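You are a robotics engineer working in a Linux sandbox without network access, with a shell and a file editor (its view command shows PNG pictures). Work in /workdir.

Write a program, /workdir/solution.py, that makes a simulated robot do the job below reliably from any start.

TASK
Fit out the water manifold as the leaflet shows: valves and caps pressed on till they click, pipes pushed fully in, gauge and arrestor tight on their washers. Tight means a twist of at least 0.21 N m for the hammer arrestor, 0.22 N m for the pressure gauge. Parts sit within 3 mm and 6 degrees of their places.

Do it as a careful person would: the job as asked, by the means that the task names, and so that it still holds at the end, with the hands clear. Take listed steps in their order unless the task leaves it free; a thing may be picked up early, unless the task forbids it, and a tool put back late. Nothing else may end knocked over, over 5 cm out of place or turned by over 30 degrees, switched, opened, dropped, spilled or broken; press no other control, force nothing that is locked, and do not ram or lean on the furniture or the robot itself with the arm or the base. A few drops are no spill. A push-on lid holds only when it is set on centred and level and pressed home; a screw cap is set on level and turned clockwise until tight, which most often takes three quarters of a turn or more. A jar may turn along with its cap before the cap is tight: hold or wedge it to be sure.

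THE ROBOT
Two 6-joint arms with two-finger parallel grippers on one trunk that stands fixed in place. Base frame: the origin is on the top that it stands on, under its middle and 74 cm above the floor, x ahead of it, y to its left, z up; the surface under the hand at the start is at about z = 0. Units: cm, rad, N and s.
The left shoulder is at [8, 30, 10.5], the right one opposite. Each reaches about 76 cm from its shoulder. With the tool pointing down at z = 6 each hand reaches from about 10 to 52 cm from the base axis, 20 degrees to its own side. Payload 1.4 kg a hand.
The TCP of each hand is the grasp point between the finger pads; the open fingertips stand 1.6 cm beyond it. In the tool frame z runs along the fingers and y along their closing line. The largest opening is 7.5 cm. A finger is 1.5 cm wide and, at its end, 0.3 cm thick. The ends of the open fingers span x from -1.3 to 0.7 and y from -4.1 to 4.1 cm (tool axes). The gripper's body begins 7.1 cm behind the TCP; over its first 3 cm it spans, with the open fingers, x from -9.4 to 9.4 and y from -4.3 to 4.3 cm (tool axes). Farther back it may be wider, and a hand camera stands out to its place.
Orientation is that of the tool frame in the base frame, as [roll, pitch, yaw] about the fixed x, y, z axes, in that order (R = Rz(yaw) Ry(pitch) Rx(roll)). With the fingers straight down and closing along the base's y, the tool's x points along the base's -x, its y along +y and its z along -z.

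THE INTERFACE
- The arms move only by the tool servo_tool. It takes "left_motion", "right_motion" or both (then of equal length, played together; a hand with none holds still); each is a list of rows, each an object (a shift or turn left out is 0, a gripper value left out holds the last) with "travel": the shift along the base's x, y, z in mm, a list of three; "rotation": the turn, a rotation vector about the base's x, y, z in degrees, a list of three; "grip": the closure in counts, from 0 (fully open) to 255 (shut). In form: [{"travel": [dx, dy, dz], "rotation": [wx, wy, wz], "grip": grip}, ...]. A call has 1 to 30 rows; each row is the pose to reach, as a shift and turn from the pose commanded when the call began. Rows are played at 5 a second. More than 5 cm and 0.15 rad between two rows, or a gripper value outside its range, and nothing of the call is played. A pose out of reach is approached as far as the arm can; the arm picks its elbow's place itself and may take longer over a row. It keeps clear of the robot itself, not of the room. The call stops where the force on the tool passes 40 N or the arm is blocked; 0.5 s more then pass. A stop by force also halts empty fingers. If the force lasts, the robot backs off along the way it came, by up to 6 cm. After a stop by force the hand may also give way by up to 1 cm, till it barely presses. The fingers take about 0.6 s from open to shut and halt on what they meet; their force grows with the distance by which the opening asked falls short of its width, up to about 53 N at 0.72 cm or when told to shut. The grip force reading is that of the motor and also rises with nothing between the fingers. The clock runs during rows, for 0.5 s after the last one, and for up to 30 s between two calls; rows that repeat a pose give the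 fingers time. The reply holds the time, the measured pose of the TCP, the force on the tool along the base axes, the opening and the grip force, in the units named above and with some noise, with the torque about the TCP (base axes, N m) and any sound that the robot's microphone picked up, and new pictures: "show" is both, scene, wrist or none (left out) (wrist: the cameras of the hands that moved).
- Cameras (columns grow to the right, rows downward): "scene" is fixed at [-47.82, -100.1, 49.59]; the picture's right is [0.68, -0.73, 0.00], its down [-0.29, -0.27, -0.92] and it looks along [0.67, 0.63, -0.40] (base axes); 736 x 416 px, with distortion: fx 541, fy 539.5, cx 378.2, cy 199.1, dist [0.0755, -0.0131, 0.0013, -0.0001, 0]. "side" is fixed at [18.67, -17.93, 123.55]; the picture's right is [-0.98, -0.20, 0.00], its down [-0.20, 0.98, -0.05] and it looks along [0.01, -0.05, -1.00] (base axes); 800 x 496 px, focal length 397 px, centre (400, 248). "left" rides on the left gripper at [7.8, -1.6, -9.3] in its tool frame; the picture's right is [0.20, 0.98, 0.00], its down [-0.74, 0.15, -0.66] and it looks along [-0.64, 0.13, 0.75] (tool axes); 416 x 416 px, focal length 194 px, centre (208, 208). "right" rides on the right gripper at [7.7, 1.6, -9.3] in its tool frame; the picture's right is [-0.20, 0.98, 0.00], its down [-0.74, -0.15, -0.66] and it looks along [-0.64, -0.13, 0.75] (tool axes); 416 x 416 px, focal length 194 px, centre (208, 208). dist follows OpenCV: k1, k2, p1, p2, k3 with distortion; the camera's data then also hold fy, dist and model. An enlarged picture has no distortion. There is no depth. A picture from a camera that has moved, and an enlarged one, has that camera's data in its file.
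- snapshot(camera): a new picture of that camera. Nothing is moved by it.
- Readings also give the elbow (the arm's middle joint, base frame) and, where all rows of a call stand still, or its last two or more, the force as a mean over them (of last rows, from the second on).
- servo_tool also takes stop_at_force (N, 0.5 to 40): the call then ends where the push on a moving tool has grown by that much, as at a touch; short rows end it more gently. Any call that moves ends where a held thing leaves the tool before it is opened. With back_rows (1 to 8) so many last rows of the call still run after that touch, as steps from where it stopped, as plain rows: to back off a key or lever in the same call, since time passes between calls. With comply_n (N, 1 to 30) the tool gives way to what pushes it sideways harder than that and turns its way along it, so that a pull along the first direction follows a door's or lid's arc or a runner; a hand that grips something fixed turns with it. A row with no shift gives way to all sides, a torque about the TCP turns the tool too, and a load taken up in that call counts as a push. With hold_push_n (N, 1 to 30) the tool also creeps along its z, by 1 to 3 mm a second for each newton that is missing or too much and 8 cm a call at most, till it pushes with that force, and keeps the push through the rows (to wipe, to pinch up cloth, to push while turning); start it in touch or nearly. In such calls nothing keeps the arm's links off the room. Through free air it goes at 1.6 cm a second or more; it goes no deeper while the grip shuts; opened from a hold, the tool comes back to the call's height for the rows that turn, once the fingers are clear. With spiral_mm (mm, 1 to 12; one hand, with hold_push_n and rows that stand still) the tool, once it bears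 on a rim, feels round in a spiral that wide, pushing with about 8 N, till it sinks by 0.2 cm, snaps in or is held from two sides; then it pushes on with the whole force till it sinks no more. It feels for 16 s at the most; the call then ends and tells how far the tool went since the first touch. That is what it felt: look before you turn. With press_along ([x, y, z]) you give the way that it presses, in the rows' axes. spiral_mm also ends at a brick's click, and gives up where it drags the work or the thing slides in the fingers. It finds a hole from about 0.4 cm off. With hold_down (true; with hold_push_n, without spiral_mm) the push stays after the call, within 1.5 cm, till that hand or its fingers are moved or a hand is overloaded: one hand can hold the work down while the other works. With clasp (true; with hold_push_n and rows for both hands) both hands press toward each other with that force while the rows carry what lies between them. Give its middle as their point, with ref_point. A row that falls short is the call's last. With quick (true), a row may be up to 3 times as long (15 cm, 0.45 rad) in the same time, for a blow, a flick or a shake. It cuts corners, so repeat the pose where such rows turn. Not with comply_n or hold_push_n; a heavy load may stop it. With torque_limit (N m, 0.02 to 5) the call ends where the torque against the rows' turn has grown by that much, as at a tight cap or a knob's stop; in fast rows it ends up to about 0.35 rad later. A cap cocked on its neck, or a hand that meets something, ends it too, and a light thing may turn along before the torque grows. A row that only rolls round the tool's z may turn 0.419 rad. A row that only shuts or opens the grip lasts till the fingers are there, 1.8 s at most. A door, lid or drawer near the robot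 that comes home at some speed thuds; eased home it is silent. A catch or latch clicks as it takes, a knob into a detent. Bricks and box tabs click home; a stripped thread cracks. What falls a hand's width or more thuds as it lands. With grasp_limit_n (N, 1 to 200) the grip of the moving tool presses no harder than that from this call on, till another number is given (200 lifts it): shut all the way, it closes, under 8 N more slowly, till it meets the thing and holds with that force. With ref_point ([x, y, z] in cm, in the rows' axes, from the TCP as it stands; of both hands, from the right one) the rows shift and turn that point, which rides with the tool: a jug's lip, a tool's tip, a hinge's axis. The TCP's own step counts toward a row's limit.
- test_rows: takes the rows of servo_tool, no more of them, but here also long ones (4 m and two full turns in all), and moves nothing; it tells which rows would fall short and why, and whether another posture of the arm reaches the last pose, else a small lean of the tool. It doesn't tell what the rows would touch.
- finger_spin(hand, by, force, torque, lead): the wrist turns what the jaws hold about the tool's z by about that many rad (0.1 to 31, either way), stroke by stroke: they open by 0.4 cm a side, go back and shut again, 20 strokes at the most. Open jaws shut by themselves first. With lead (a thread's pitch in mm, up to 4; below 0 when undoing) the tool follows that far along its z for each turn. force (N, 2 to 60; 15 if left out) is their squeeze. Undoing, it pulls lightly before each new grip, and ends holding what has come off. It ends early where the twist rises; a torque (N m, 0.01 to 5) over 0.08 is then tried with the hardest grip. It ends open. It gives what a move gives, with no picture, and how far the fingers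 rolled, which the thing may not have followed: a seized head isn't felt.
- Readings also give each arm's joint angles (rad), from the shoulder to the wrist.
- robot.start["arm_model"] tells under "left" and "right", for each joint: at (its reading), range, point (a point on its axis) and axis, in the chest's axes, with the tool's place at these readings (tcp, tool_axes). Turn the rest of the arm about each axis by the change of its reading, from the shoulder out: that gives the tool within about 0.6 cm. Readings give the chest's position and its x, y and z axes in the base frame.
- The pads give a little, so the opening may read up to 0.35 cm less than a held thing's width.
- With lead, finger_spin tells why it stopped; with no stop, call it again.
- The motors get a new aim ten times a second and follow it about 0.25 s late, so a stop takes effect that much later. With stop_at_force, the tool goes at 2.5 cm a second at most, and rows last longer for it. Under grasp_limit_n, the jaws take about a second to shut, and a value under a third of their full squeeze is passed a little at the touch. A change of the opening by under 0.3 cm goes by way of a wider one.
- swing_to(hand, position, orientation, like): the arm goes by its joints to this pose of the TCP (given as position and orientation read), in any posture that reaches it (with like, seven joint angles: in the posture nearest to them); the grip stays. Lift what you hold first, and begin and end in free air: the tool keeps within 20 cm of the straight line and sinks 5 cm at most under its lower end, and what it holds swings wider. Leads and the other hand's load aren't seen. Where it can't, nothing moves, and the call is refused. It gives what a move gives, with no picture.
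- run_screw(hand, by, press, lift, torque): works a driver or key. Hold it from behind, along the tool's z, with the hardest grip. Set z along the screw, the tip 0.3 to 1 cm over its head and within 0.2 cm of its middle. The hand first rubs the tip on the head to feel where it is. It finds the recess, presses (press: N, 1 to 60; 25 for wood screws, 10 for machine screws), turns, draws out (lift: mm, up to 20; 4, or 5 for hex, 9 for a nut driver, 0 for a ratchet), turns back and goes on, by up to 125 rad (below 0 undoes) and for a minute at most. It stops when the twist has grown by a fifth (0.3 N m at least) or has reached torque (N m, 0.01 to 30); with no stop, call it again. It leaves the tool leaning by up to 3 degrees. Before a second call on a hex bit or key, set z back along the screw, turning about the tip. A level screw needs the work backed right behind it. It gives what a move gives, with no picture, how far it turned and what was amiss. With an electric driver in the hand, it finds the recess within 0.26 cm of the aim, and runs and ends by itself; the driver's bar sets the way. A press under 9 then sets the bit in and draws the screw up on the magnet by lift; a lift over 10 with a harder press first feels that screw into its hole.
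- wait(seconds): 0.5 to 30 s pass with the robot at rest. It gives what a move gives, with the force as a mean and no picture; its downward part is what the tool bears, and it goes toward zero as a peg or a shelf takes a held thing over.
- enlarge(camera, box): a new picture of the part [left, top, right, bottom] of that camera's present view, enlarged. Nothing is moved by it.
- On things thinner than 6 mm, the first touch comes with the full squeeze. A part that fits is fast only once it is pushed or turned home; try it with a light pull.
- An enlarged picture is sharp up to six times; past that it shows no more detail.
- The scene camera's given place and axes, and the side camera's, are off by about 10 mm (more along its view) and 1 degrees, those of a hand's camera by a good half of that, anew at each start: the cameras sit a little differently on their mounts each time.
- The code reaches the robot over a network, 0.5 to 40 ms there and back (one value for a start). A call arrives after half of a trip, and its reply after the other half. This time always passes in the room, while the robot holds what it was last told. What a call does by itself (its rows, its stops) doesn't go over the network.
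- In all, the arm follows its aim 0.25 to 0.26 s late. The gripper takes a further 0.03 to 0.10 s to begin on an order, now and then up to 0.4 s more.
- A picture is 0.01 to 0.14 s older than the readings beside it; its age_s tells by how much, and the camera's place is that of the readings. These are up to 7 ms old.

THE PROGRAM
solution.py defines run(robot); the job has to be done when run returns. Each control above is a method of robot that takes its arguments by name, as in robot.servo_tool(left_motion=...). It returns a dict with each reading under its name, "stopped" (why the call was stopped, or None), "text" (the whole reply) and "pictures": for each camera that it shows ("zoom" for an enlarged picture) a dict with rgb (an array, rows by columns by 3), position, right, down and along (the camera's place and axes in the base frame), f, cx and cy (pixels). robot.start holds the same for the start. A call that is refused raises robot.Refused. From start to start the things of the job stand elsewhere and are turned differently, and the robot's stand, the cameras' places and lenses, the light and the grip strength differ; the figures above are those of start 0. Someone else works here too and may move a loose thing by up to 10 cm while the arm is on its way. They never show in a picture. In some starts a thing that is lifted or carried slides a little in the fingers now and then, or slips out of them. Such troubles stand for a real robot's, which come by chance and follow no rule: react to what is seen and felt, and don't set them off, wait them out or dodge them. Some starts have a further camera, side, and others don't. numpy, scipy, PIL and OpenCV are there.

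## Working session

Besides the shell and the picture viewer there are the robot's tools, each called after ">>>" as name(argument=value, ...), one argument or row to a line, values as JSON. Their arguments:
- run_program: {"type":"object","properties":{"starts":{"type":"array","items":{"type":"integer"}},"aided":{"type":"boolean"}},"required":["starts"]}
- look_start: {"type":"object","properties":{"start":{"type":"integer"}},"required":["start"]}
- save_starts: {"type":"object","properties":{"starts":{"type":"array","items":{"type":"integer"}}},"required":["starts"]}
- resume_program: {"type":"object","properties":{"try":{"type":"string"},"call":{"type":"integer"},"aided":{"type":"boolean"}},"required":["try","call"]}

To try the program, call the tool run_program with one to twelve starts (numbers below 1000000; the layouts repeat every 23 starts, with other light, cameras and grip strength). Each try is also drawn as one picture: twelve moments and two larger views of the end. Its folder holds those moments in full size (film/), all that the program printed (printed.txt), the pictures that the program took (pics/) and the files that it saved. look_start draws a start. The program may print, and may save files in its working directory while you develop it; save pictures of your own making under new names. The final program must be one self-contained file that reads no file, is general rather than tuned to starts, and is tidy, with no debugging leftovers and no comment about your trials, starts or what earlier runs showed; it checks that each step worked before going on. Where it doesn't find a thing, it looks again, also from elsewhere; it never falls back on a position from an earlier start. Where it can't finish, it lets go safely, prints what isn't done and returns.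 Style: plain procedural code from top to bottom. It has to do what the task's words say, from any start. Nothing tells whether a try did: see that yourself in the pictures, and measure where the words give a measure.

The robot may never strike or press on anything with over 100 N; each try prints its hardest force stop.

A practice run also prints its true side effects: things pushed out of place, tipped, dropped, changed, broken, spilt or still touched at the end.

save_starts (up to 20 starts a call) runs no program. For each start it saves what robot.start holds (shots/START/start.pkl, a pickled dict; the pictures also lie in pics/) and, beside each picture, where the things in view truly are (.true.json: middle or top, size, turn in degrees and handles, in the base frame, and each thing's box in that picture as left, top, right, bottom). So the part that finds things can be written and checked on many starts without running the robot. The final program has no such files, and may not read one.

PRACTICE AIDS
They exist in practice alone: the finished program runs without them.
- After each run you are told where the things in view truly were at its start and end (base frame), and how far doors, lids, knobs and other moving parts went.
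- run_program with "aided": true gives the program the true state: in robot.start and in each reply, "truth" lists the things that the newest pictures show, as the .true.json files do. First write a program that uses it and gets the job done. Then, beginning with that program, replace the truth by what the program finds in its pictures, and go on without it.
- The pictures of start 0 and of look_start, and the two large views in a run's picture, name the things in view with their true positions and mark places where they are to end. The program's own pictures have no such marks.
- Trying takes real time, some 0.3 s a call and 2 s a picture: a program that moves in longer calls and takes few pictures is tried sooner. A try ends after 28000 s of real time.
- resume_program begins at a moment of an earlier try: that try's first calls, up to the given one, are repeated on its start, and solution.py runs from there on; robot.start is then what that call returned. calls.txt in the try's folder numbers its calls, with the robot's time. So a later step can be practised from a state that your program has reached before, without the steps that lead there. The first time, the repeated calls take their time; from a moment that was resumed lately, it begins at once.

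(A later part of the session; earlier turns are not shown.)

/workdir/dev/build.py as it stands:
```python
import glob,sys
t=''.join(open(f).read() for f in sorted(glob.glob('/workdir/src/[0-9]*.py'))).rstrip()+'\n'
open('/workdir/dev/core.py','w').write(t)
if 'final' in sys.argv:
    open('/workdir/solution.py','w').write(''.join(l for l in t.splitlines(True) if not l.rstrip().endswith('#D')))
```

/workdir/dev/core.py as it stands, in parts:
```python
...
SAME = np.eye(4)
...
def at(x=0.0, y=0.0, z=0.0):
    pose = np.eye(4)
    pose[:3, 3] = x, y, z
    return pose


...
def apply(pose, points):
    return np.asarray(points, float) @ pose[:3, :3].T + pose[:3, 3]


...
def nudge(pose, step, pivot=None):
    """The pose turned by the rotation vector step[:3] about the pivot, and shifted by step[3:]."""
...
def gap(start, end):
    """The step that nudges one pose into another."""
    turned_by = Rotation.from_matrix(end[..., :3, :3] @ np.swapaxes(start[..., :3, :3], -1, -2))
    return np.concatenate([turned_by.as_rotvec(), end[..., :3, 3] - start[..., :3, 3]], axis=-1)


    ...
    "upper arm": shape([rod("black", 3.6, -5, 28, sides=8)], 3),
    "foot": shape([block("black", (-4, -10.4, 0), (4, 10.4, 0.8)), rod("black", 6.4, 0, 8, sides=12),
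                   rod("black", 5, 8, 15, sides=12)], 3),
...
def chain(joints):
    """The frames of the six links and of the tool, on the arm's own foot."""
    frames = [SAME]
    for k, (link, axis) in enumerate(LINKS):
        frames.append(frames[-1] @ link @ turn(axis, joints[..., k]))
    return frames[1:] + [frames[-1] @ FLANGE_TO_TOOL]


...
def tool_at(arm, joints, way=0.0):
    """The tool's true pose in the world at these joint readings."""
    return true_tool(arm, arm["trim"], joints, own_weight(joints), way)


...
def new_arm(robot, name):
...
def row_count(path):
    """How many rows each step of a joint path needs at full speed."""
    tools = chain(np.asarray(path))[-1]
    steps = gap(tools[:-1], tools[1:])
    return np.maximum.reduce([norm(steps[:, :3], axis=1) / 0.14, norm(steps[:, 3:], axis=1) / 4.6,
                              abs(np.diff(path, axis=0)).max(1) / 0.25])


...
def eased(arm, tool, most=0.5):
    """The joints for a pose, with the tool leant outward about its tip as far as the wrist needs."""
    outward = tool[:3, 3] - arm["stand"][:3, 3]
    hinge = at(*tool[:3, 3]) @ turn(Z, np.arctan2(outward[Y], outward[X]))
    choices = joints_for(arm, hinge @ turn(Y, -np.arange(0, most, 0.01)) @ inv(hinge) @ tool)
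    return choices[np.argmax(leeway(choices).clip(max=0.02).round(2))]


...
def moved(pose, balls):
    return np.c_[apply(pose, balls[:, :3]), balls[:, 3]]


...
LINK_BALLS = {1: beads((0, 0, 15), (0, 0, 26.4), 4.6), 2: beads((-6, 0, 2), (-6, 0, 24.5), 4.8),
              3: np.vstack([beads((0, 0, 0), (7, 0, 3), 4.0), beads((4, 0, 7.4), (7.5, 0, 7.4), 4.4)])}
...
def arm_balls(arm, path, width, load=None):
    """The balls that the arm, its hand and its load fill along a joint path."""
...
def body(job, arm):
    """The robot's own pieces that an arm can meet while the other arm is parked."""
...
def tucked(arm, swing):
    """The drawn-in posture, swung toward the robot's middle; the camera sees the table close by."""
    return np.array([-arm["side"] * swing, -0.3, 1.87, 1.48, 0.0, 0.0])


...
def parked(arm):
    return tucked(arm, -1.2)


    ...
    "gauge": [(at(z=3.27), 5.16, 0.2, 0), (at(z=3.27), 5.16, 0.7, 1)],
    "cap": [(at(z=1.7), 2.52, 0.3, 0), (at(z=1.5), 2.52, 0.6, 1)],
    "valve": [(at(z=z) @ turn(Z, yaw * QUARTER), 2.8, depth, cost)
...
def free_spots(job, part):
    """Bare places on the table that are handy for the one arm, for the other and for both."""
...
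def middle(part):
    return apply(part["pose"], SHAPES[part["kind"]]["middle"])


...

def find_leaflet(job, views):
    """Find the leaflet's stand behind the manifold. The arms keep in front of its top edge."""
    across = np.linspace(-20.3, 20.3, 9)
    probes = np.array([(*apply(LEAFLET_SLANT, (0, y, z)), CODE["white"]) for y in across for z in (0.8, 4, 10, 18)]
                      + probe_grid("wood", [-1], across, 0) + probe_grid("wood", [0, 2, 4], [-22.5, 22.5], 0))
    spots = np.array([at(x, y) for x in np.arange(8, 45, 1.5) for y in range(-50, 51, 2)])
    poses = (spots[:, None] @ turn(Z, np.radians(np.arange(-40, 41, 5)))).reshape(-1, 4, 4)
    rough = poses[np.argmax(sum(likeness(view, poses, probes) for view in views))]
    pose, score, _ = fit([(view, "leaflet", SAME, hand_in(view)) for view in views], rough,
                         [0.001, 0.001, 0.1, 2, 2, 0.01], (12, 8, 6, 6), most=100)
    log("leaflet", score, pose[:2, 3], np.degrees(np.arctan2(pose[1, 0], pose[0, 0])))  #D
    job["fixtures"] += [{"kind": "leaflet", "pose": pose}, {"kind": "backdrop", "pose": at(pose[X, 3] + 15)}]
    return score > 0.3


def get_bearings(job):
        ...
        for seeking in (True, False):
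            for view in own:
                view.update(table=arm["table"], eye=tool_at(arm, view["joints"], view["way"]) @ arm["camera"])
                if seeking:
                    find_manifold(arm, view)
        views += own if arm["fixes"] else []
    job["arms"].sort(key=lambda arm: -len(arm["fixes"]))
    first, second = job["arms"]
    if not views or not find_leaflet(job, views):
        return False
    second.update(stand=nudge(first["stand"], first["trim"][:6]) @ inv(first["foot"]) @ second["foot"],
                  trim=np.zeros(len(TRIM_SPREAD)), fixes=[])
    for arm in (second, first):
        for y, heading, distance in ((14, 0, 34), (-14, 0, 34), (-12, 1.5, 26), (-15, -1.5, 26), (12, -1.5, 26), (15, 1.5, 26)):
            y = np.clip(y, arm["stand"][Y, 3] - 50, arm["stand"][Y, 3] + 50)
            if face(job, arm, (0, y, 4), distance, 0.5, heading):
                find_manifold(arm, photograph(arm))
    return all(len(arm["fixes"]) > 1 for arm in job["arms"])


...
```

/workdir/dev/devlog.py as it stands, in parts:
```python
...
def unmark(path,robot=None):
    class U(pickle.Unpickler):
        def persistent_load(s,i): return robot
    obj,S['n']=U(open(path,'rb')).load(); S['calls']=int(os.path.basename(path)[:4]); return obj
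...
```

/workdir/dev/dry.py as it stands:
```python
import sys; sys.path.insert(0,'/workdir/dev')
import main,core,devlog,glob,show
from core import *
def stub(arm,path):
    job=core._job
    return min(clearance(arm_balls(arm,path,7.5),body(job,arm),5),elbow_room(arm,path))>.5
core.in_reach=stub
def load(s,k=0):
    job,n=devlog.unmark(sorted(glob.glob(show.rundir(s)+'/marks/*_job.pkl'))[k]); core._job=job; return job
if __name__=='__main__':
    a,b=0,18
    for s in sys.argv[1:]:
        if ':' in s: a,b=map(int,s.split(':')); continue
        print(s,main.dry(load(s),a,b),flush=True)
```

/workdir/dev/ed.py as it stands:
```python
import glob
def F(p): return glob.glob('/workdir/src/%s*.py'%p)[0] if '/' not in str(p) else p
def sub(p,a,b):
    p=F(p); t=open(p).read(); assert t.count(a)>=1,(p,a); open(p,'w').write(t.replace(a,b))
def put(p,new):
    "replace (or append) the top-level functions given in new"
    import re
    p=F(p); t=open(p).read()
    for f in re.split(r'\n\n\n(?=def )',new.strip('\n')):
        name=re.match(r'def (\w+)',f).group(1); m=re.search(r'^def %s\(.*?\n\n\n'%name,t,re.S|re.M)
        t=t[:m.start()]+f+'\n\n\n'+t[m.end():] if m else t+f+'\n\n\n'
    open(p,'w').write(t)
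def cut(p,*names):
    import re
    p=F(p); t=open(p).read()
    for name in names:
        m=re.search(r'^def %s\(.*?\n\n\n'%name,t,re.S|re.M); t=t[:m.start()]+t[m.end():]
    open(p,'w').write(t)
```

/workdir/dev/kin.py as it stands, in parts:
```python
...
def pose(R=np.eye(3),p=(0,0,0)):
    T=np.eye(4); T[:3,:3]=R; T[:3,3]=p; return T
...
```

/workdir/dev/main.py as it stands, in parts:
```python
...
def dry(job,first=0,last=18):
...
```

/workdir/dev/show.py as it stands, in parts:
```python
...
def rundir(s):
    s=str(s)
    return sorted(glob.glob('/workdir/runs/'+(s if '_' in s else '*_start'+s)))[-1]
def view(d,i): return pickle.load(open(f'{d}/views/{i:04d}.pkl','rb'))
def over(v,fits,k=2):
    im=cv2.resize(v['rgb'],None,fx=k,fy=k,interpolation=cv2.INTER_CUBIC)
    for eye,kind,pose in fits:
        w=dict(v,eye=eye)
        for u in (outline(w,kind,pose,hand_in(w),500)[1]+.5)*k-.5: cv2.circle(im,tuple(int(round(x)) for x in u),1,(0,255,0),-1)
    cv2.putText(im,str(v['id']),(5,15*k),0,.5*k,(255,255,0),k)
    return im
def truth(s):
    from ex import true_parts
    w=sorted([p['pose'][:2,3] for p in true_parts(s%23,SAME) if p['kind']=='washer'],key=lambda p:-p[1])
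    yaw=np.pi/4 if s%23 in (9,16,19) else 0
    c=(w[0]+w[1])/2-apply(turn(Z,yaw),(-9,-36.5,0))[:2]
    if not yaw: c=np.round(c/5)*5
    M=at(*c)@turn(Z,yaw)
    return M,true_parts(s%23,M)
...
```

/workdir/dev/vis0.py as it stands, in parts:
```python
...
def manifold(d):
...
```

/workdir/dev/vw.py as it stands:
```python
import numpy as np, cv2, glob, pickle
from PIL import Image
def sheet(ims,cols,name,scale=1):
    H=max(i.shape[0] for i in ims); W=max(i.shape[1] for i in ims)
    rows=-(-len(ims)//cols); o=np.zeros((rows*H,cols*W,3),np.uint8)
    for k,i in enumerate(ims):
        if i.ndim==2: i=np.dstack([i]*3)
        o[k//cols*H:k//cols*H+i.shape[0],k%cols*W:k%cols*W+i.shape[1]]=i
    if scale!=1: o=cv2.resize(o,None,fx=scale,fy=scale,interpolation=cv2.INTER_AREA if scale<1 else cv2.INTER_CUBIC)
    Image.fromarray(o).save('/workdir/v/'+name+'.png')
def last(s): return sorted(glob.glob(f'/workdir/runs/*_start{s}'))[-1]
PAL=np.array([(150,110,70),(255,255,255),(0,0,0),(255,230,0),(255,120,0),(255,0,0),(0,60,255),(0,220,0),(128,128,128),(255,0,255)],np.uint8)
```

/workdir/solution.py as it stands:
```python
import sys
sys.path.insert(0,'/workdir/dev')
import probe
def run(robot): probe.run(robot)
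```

```bash
cd /workdir && python - <<'EOF'
import sys; sys.path.insert(0,'/workdir/dev')
from dry import *; from show import *
d=rundir(14); job=load('14',-1); B=body(job,job['arms'][1])
ims=[]
for i in (335,336,340,341):
    v=view(d,i); ims.append(over(v,[(v['eye'],'foot',b['pose']) for b in B if b['kind']=='foot']))
sheet(ims,4,'a',.5)
job=load('32'); print([len(a['fixes']) for a in job['arms']]); print(job['arms'][1]['trim'][:12],job['arms'][0]['trim'][:12])
EOF
W=130 dev/lg 32 0 130 'guess|follow|found|travel' | head -50
```

```text
[17, 8]
[ 0.01 -0.01 -0.05  2.69 -3.57 -0.29 -0.   -0.02  0.01  0.07  0.03 -0.06] [-0.    0.01 -0.02 -3.23  3.71  0.76 -0.   -0.01  0.01 -0.1   0.   -0.02]
 8 9.2 fingers 0.553 [0. -0.01 0. -1.32 -0.32 1.06]
 16 17.9 fingers 0.551 [0. -0. -0.01 0.87 0.41 -0.57]
 33 38.5 fix 7 400 0.42 [0.15 0.12 0.07 -0.01 0.01 0.02]
 33 38.5 calibrate right 1 [0.19 0.19 0.19]
 33 38.5 fix 8 400 0.51 [-0.03 0.04 -0.01 0. -0. -0.01]
 33 38.5 calibrate right 2 [0.47 1.11 1.11]
 33 38.5 fix 10 400 0.35 [0.03 0.01 0.1 0. -0.01 -0.02]
 33 38.5 calibrate right 3 [0.9 1.3 1.32]
 50 63.1 fix 16 309 0.57 [-0.01 0.03 -0. 0.02 0.04 0.07]
 50 63.1 calibrate left 1 [0.18 0.18 0.18]
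 50 63.1 leaflet 0.423 [23.24 -3.57] 12.446
 52 71.0 fix 22 400 0.57 [-0.06 -0.08 -0.02 0. -0.01 -0.02]
 52 71.0 calibrate left 1 [0.17 0.17 0.17]
 54 73.0 fix 23 400 0.54 [-0.03 -0.03 0.02 0. 0.02 -0.01]
 54 73.0 calibrate left 2 [1.16 1.24 1.24]
 56 76.4 fix 24 400 0.52 [-0.03 0.07 -0.01 0. -0. -0.02]
 56 76.4 calibrate left 3 [1.57 1.72 1.8]
 58 79.9 fix 25 400 0.55 [0.03 0.02 0.01 0. 0. 0.02]
 58 79.9 calibrate left 4 [0.72 1.92 2.2]
 60 82.1 fix 26 400 0.55 [0.05 0.01 0.02 0. -0. 0.01]
 60 82.1 calibrate left 5 [1.65 1.87 1.92]
 62 85.7 fix 27 400 0.52 [-0. -0.06 -0.02 0.01 -0.01 0.03]
 62 85.7 calibrate left 6 [1.44 1.88 2.02]
 65 95.5 fix 28 400 0.53 [0.02 -0.02 -0.02 0. -0. -0.01]
 65 95.5 calibrate right 4 [0.61 1.51 1.72]
 67 98.6 fix 29 400 0.51 [-0.05 0.09 0. 0.03 -0.02 -0.03]
 67 98.6 calibrate right 5 [0.63 1.56 1.68]
 69 101.7 fix 30 400 0.5 [-0.02 -0.02 0.02 0.01 -0.01 -0.01]
 69 101.7 calibrate right 6 [0.54 1.58 1.72]
 71 105.5 fix 31 400 0.53 [0.01 0.06 0.04 0. 0.01 0.]
 71 105.5 calibrate right 7 [0.61 1.63 2.54]
 73 108.4 fix 32 400 0.42 [0.03 -0.13 0.08 -0. 0.03 -0.02]
 73 108.4 calibrate right 8 [0.79 1.71 2.33]
 75 112.5 fix 33 400 0.51 [-0.04 0.03 -0.08 -0. -0. 0.02]
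 75 112.5 calibrate right 9 [1.41 1.79 2.43]
 78 120.4 fix 34 171 0.61 [-0.07 0.09 -0. 0.06 -0.09 -0.]
 78 120.4 calibrate right 10 [0.64 1.71 2.37]
 95 125.6 fix 50 400 0.52 [0.14 -0.04 0.12 0.01 0.1 -0.2]
 95 125.6 calibrate right 11 [1.02 1.96 2.43]
 102 129.8 fix 56 400 0.41 [0. 0.01 -0.01 0.12 0.09 -0.04]
 102 129.8 calibrate right 12 [0.87 1.98 2.5]
 110 133.8 fix 63 156 0.51 [-0.1 0.01 0.06 0.15 -0.12 0.31]
 110 133.8 calibrate right 13 [1.22 2.1 2.62]
 120 142.4 fix 70 400 0.38 [-0.06 -0.04 -0.02 -0.04 -0.1 0.1]
 120 142.4 calibrate right 14 [0.79 2.08 2.56]
 123 145.3 fix 72 400 0.32 [0.03 -0.05 0.08 -0.08 -0.01 -0.09]
 123 145.3 calibrate right 15 [1.17 2.04 2.64]
 127 148.7 fix 75 400 0.34 [-0.07 -0.04 0.01 -0.05 -0.03 0.02]
 127 148.7 calibrate right 16 [0.66 2.02 2.67]
```

View /workdir/v/a.png

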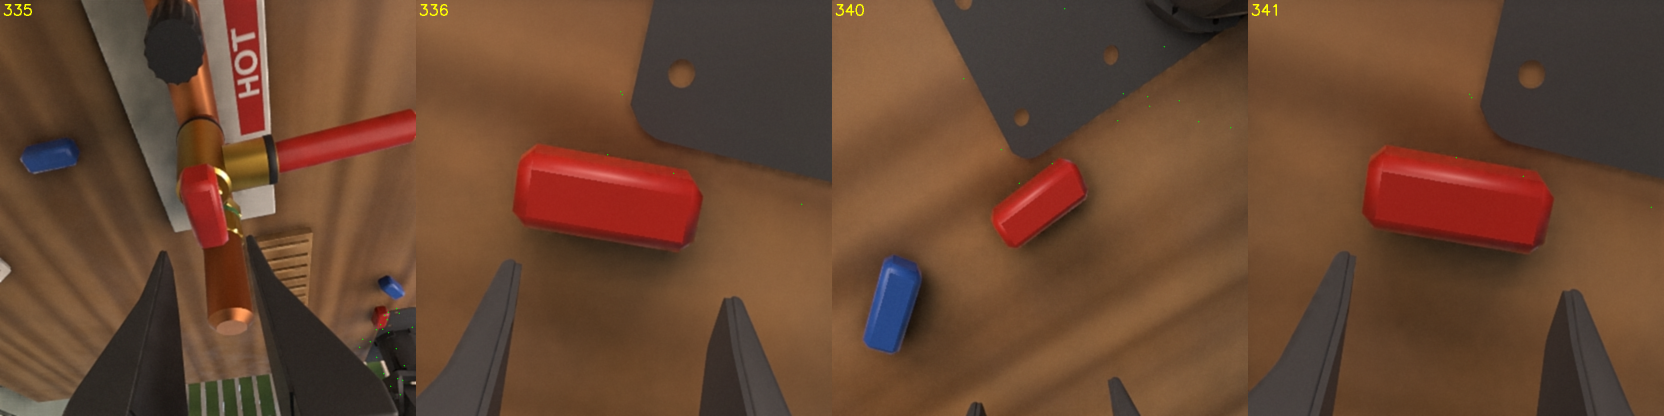

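```bash
cd /workdir && cat > /tmp/a.py <<'EOF'
import sys; sys.path.insert(0,'/workdir/dev')
from vw import *
ims=[]
for s in (9,32,16):
    ims+=[np.array(Image.open(f'shots/{s}/pics/000_{c}.png').convert('RGB')) for c in ('side','scene')]
sheet(ims,2,'a',.8)
EOF
python /tmp/a.py
```

```text
(no output)
```

View /workdir/v/a.png

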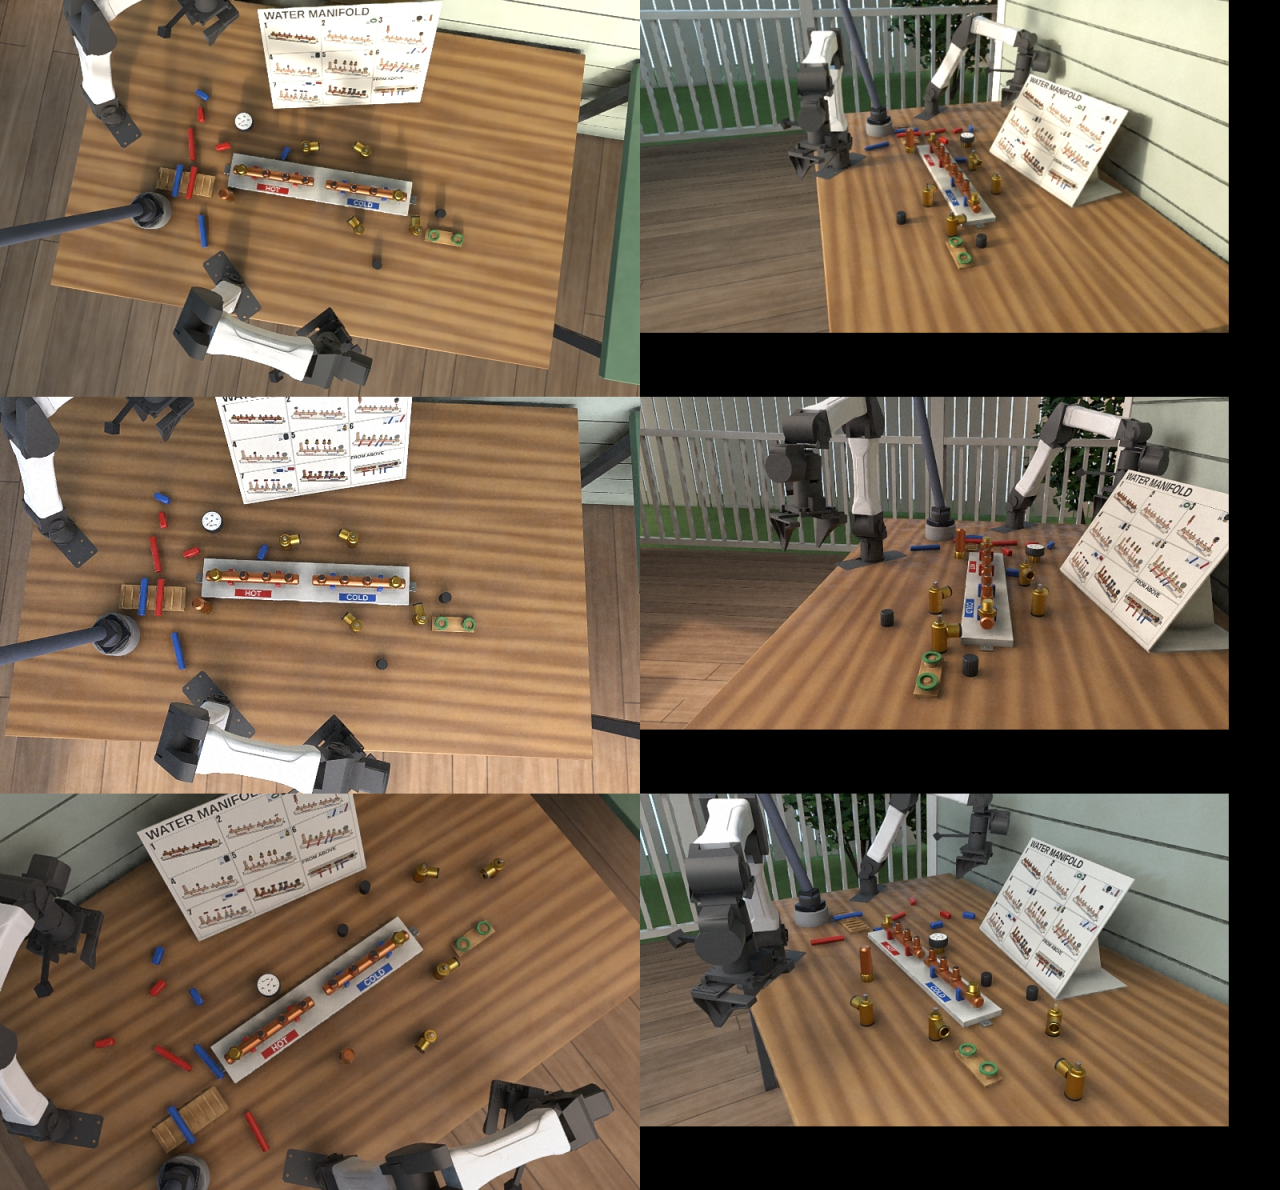

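```bash
cd /workdir && python - <<'EOF'
import sys; sys.path.insert(0,'dev')
from ed import *
sub(20,'(-4, -10.4, 0), (4, 10.4, 0.8)','(-3.6, -10, 0), (3.6, 10, 0.3)')
sub(75,'''    job["fixtures"] += [{"kind": "leaflet", "pose": pose}, {"kind": "backdrop", "pose": at(pose[X, 3] + 15)}]
    return score > 0.3''','''    return {"kind": "leaflet", "pose": pose} if score > 0.3 else None''')
sub(75,'''def find_leaflet(job, views):
    """Find the leaflet's stand behind the manifold. The arms keep in front of its top edge."""''','''def find_leaflet(views):
    """The leaflet on its stand behind the manifold, or None."""''')
sub(75,'''    if not views or not find_leaflet(job, views):
        return False
''','''    leaflet = views and find_leaflet(views)
    if not leaflet:
        return False
''')
sub(75,'''    for arm in (second, first):
''','''    # The arms keep in front of the leaflet's top edge, or within the room that they have already passed through.
    passed = np.vstack([arm_balls(arm, np.linspace(parked(arm), tucked(arm, 1.4), 9), 7.5) for arm in job["arms"]])
    limit = max(leaflet["pose"][X, 3] + 15, (passed[:, X] + passed[:, 3]).max() + 2.2)
    job["fixtures"] += [leaflet, {"kind": "backdrop", "pose": at(limit)}]
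    log("limit", limit)  #D
    for arm in (second, first):
''')
sub(65,'''(at(z=1.5), 2.52, 0.6, 1)],''','''(at(z=1.5), 2.52, 0.6, 1), (at(z=2.3), 2.52, 0.9, 8)],''')
EOF
python dev/build.py; python - <<'EOF'
import sys; sys.path.insert(0,'/workdir/dev')
from dry import *; from show import *
job=load('32'); devlog.S['echo']=True
passed = np.vstack([arm_balls(arm, np.linspace(parked(arm), tucked(arm, 1.4), 9), 7.5) for arm in job["arms"]]); print((passed[:,0]+passed[:,3]).max())
M=truth(32)[0]
part=min(job['parts'],key=lambda p:norm(apply(M,middle(p))[:2]-(30,19)))
print([apply(M,s[:3,3])[:2] for s in free_spots(job,part)])
print(main.dry(job,16,18))
d=rundir(32); ims=[]; job=load('32')
for i in range(6,22):
    v=view(d,i); arm=[a for a in job['arms'] if a['name']==v['arm']][0]; e=tool_at(arm,v['joints'],v['way'])@arm['camera']
    if i in (9,10,11,17,18,19): ims.append(over(v,[(e,b['kind'],b['pose']) for b in body(job,arm) if b['kind'] in('foot','mast')]))
sheet(ims,3,'a',.5)
EOF
```

```text
36.26982458445769
[array([ 33.41, -43.3 ]), array([  1.59, -11.48]), array([7.96, 7.61]), array([41.9 , -0.87])]
plan handle 42 2 [np.float64(6.308037650878245)] right [0.77 2.79] [ 1.01  1.07  0.64  1.18 -0.43 -0.85  0.24  0.35  1.42  1.15  0.43  0.97]
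DRY 16:r6
DRY 17:NONE
1:MISSING 16:r6 17:NONE
```

View /workdir/v/a.png

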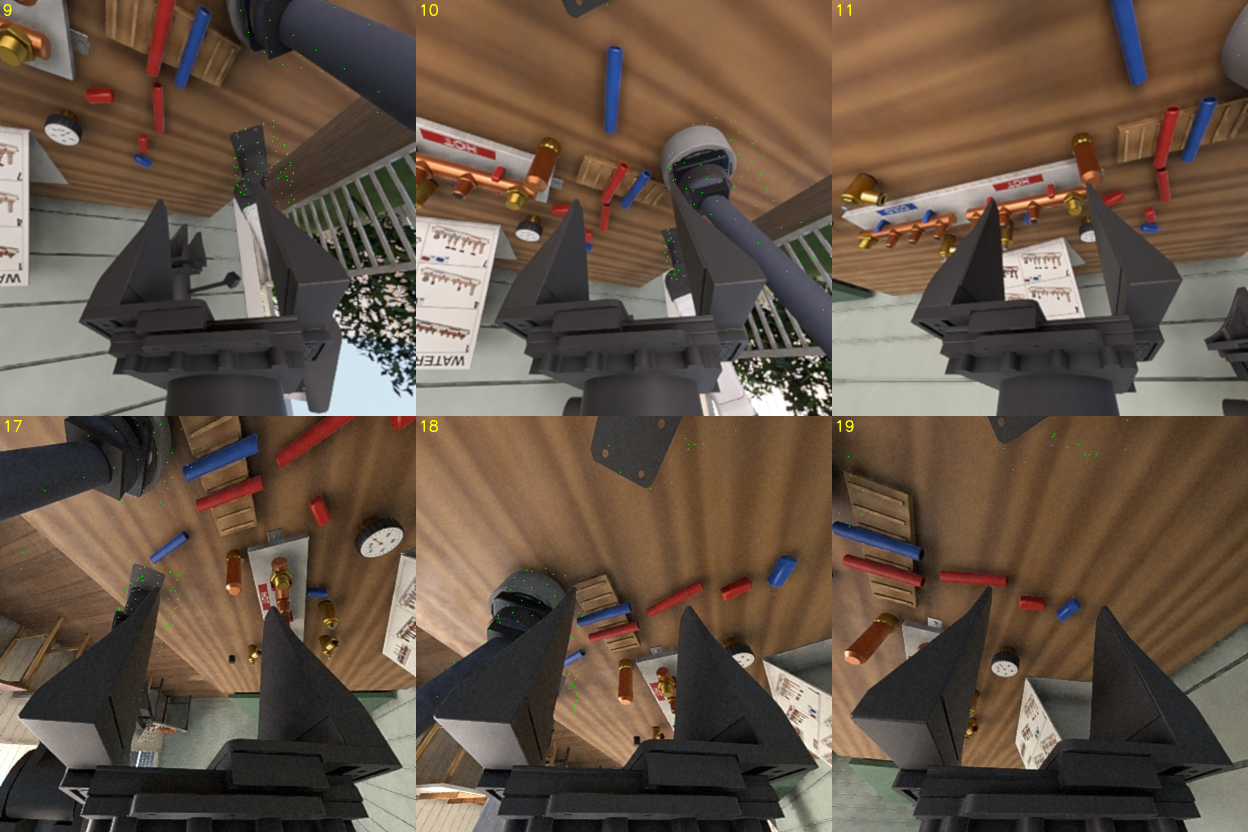

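```bash
cd /workdir && python - <<'EOF'
import sys; sys.path.insert(0,'/workdir/dev')
from dry import *; from show import *
for s in (12,13,14,23,24,25,26,28,29,31,32,33):
    M=truth(s)[0]; o=[]
    for k in (0,-1):
        job=load(str(s),k)
        for a in sorted(job['arms'],key=lambda a:a['side']):
            T=inv(a['foot'])@M@nudge(a['stand'],a['trim'][:6]); g=gap(SAME,T); m=(a['foot']@T@inv(a['foot']))[:2,3]
            o.append('%5.1f %4.1f y%4.1f m%3.1f'%(g[3],g[4],np.degrees(g[2]),norm(m)))
    print(s,' | '.join(o))
EOF
W=200 dev/lg 31 | grep -B3 -A3 leant; grep -B4 leant runs/019_start31/log.txt | cut -c1-200
```

```text
12  -0.5 -0.2 y-0.0 m0.5 |   1.1 -0.2 y-0.2 m1.0 |  -0.5 -0.2 y 0.1 m0.6 |   1.3 -0.2 y-0.3 m1.1
13  -0.0 -0.3 y-0.3 m0.3 |   0.5 -0.1 y 0.2 m0.6 |  -0.0 -0.3 y-0.2 m0.3 |   0.6  0.0 y 0.1 m0.6
14  -0.0  0.2 y 0.1 m0.2 |  -0.1 -0.1 y-0.2 m0.2 |  -0.0  0.2 y 0.1 m0.2 |  -0.1  0.1 y-0.3 m0.3
23   0.0  0.2 y 0.1 m0.2 |  -0.0 -0.4 y-0.1 m0.4 |   0.0  0.2 y-0.0 m0.2 |   0.3 -0.2 y-0.4 m0.2
24   0.1 -0.1 y 0.1 m0.1 |   0.3 -0.2 y 0.3 m0.5 |   0.1 -0.1 y 0.0 m0.1 |   0.3 -0.2 y 0.3 m0.5
25   0.1  0.2 y-0.0 m0.3 |  -0.3  0.0 y 0.9 m0.2 |   0.1  0.2 y-0.0 m0.3 |  -0.3  0.0 y 0.9 m0.2
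26   1.8  0.1 y-0.2 m2.0 |   1.1 -0.6 y 0.2 m1.4 |   1.9  0.1 y-0.2 m2.0 |   1.1 -0.6 y 0.2 m1.4
28   0.1  0.2 y 0.3 m0.2 |  -1.1  0.5 y 0.0 m1.1 |   0.1  0.2 y 0.3 m0.2 |  -1.1  0.5 y 0.0 m1.1
29  -0.0 -0.1 y 0.1 m0.2 |  -1.3 -0.3 y 0.8 m0.9 |  -0.0 -0.1 y 0.0 m0.2 |  -1.1 -0.2 y 0.4 m0.9
31  -1.1 -0.1 y 0.5 m1.4 |   0.7 -0.0 y 0.3 m0.9 |  -1.0 -0.1 y 0.5 m1.3 |   1.0  0.4 y-0.1 m1.0
32  -1.9 -0.0 y-0.1 m1.8 |   1.9  0.0 y 0.6 m2.2 |  -1.9  0.1 y-0.3 m1.8 |   1.9  0.2 y 0.4 m2.1
33   1.0  0.1 y 0.0 m1.0 |   0.7  0.2 y 0.1 m0.7 |   1.0  0.1 y 0.1 m1.0 |   0.5  0.2 y 0.3 m0.6
1192 1607.4 check_place handle 509 0.514 0.931 [0. 0.01 -0.03 0.14 0.51 0.11] [-15.86 30.51 0.11]
1192 1607.4 STEP 14 handle red 14.7
1192 1607.4 plan handle 83 2 [(7.257)] left [0.63 0.89] [-1.04 0.64 1.59 1.26 0.36 -0.67 -1.34 0.77 0.89 1.3 -0.53 1.87]
1194 1616.9 >> servo_tool the left forearm leant on something, up to 13 N | stopped in row 19 (left hand): the arm was blocked (forearm on something outside); the commanded pose is now the measured on
1196 1618.6 check_place handle 510 0.568 0.973 [-0.01 -0.02 -0.35 -0.2 0.21 0.04] [-16.06 30.72 0.16]
1196 1618.6 STEP 14 handle red 14.7
1196 1618.6 plan handle 83 9 [(10.135)] right [0.01 10.13] [1.28 0.43 1.73 1.04 -0.03 -0.07 0.39 0. 1.82 1.37 -0.02 1.92]
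1192 1607.4 plan handle 83 2 [np.float64(7.2576260936347605)] left [0.63 0.89] [-1.04  0.64  1.59  1.26  0.36 -0.67 -1.34  0.77  0.89  1.3  -0.53  1.87]
1192 1607.4  travel right [-1.2  -0.3   1.87  1.48  0.    0.  ] [3.23 9.71 0.  ]
1193 1612.5   follow 19 miss [ 0. -4.  1.  3. -0.  1.] way [-1. -1.  1. -0.  1. -1.] lag [ 4. 10. 10.  9.  9.  7.] [1.2 0.  0.9] -0.04
1193 1612.5  travel left [-1.04  0.59  1.53  1.37  0.36 -0.66] [ 0.   11.68  2.18]
1194 1616.9    >> servo_tool the left forearm leant on something, up to 13 N | stopped in row 19 (left hand): the arm was blocked (forearm on something outside); the commanded pose is now the measured
```

```bash
cd /workdir && python - <<'EOF'
import sys; sys.path.insert(0,'/workdir/dev')
from dry import *; from show import *
d=rundir(31); M=truth(31)[0]
job,n=devlog.unmark(d+'/marks/1196_job.pkl')
for a in job['arms']:
    print(a['name'],a['joints'],[(M@nudge(a['stand'],a['trim'][:6])@f)[:3,3].round(1) for f in chain(a['joints']+a['trim'][6:12])[2:]])
ims=[over(view(d,510),[])]
from PIL import Image
for c in('side','scene'): ims.append(np.array(Image.open(f'shots/31/pics/000_{c}.png').convert('RGB')))
sheet(ims,3,'a',.65)
EOF
grep leant runs/019_start31/log.txt; sed -n 1194,1195p runs/019_start31/calls.txt | cut -c1-300
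```

```text
right [-1.2  -0.3   1.87  1.48 -0.    0.  ] [array([  2.5, -24.5,  35.8]), array([ 11.6, -47.2,  42.2]), array([ 12. , -48.2,  34.8]), array([ 12. , -48.2,  34.8]), array([ 11.3, -46.5,  17.7])]
left [-1.03  0.52  1.41  1.52  0.37 -0.65] [array([14.5, 17.1, 33.5]), array([27.3, -4.4, 30.6]), array([26.2, -2.4, 23.6]), array([26.2, -2.4, 23.6]), array([14.6, -0.1, 11. ])]
1194 1616.9    >> servo_tool the left forearm leant on something, up to 13 N | stopped in row 19 (left hand): the arm was blocked (forearm on something outside); the commanded pose is now the measured one
1194 1616.9 s servo_tool
1195 1618.6 s servo_tool
```

View /workdir/v/a.png

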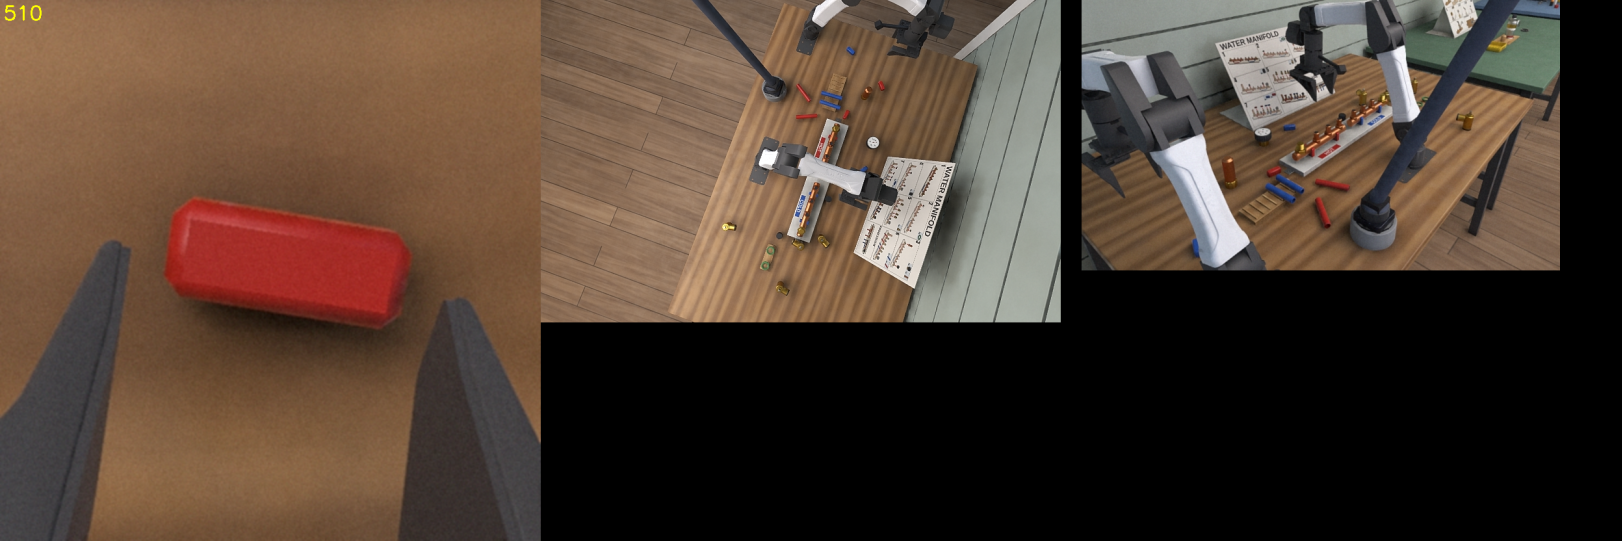

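```bash
cd /workdir && python - <<'EOF'
import sys; sys.path.insert(0,'/workdir/dev')
from dry import *; from show import *
for s in (12,13,14,23,24,25,26,28,29,31,32,33):
    job=load(str(s),-1); print(s,[(a['name'][0],a['trim'][7:12].round(2)) for a in job['arms']])
d=rundir(31); M=truth(31)[0]
job,n=devlog.unmark(d+'/marks/1192_job.pkl'); a=[a for a in job['arms'] if a['name']=='left'][0]
g=np.array([-1.04,0.59,1.53,1.37,0.36,-0.66])
for r in (3,6,10): print(eased(a,at(z=r)@tool_at(a,g),1.4), row_count([a['joints'],eased(a,at(z=r)@tool_at(a,g),1.4),g]))
print(a['joints'])
EOF
grep -h -B1 -A3 "leant\|blocked" runs/01[5-9]*/log.txt | grep -c leant; grep -A3 leant runs/019_start31/log.txt | cut -c1-150
```

```text
12 [('r', array([-0.  , -0.02, -0.02,  0.  ,  0.05])), ('l', array([-0.02, -0.  ,  0.05, -0.01,  0.  ]))]
13 [('r', array([ 0.  , -0.01, -0.01, -0.02,  0.03])), ('l', array([-0.  , -0.  ,  0.02,  0.  , -0.01]))]
14 [('r', array([ 0.01, -0.01, -0.01,  0.  , -0.04])), ('l', array([-0.  , -0.01, -0.02, -0.01, -0.03]))]
23 [('r', array([ 0.01, -0.01, -0.01, -0.  , -0.05])), ('l', array([ 0.  , -0.01,  0.01, -0.02,  0.03]))]
24 [('r', array([ 0.  , -0.01,  0.  ,  0.  ,  0.03])), ('l', array([-0.01, -0.  ,  0.02,  0.  , -0.01]))]
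25 [('r', array([ 0.  , -0.01, -0.  ,  0.  , -0.04])), ('l', array([-0.01, -0.  , -0.01,  0.04, -0.03]))]
26 [('r', array([-0.01,  0.  ,  0.07, -0.01, -0.02])), ('l', array([-0.01, -0.01,  0.06, -0.02,  0.05]))]
28 [('r', array([ 0.  , -0.  , -0.01,  0.01, -0.03])), ('l', array([-0.  , -0.01, -0.05,  0.02, -0.09]))]
29 [('r', array([-0.  , -0.01, -0.01,  0.  ,  0.04])), ('l', array([ 0.  , -0.02, -0.03,  0.01, -0.05]))]
31 [('r', array([-0.01, -0.  , -0.05,  0.02,  0.05])), ('l', array([-0.  , -0.  ,  0.03,  0.02, -0.04]))]
32 [('r', array([-0.01, -0.  , -0.09,  0.  , -0.02])), ('l', array([-0.01, -0.  ,  0.07,  0.03, -0.06]))]
33 [('r', array([ 0.01,  0.01,  0.02, -0.  , -0.06])), ('l', array([-0.01, -0.01,  0.02,  0.03,  0.02]))]
[-1.04  0.56  1.46  1.47  0.36 -0.66] [11.53  0.65]
[-1.03  0.47  1.45  1.49  0.38 -0.65] [11.6   1.31]
[-1.02  0.34  1.43  1.5   0.41 -0.62] [11.77  2.19]
[ 1.21 -0.31  1.87  1.48  0.    0.01]
1
1194 1616.9    >> servo_tool the left forearm leant on something, up to 13 N | stopped in row 19 (left hand): the arm was blocked (forearm on somethin
1195 1618.6   follow 5 miss [-1.  8.  3. -4.  0.  3.] way [-0. -1. -1.  1. -0.  0.] lag [ 6. 12.  6.  8.  7.  4.] [ 1.3 -1.2 -1.2] 0.02
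1195 1618.6 ERROR travel
1196 1618.6  check_place handle 510 0.568 0.973 [-0.01 -0.02 -0.35 -0.2   0.21  0.04] [-16.06  30.72   0.16]
```

```bash
cd /workdir && python - <<'EOF'
import sys; sys.path.insert(0,'/workdir/dev')
from dry import *; from show import *
ims=[]
class R: pass
for s,name in ((0,'right'),(9,'right'),(31,'right'),(32,'right'),(3,'right'),(7,'right')):
    r=R(); r.start=pickle.load(open(f'shots/{s}/start.pkl','rb')); a=new_arm(r,name); p=r.start['pictures']['scene']; k=3
    im=cv2.resize(p['rgb'],None,fx=k,fy=k,interpolation=cv2.INTER_CUBIC)
    def px(c):
        d=c-p['position']; z=d@p['along']; return (k*np.array([p['cx']+p['f']*(d@p['right'])/z,p['cy']+p['f']*(d@p['down'])/z])).astype(int),k*p['f']/z
    fr=chain(a['joints'])
    for b in moved(a['foot']@fr[3],LINK_BALLS[3]):
        u,sc=px(b[:3]); cv2.circle(im,tuple(map(int,u)),int(b[3]*sc),(0,255,0),1)
    for f in fr[3:]: cv2.circle(im,tuple(map(int,px((a['foot']@f)[:3,3])[0])),4,(255,0,0),-1)
    u,sc=px((a['foot']@fr[4])[:3,3]); im=np.pad(im,((400,400),(400,400),(0,0))); h=int(21*sc); h=min(h,400)
    ims.append(cv2.resize(im[u[1]+400-h:u[1]+400+h,u[0]+400-h:u[0]+400+h],(450,450)))
sheet(ims,3,'a',1)
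EOF
```

```text
(no output)
```

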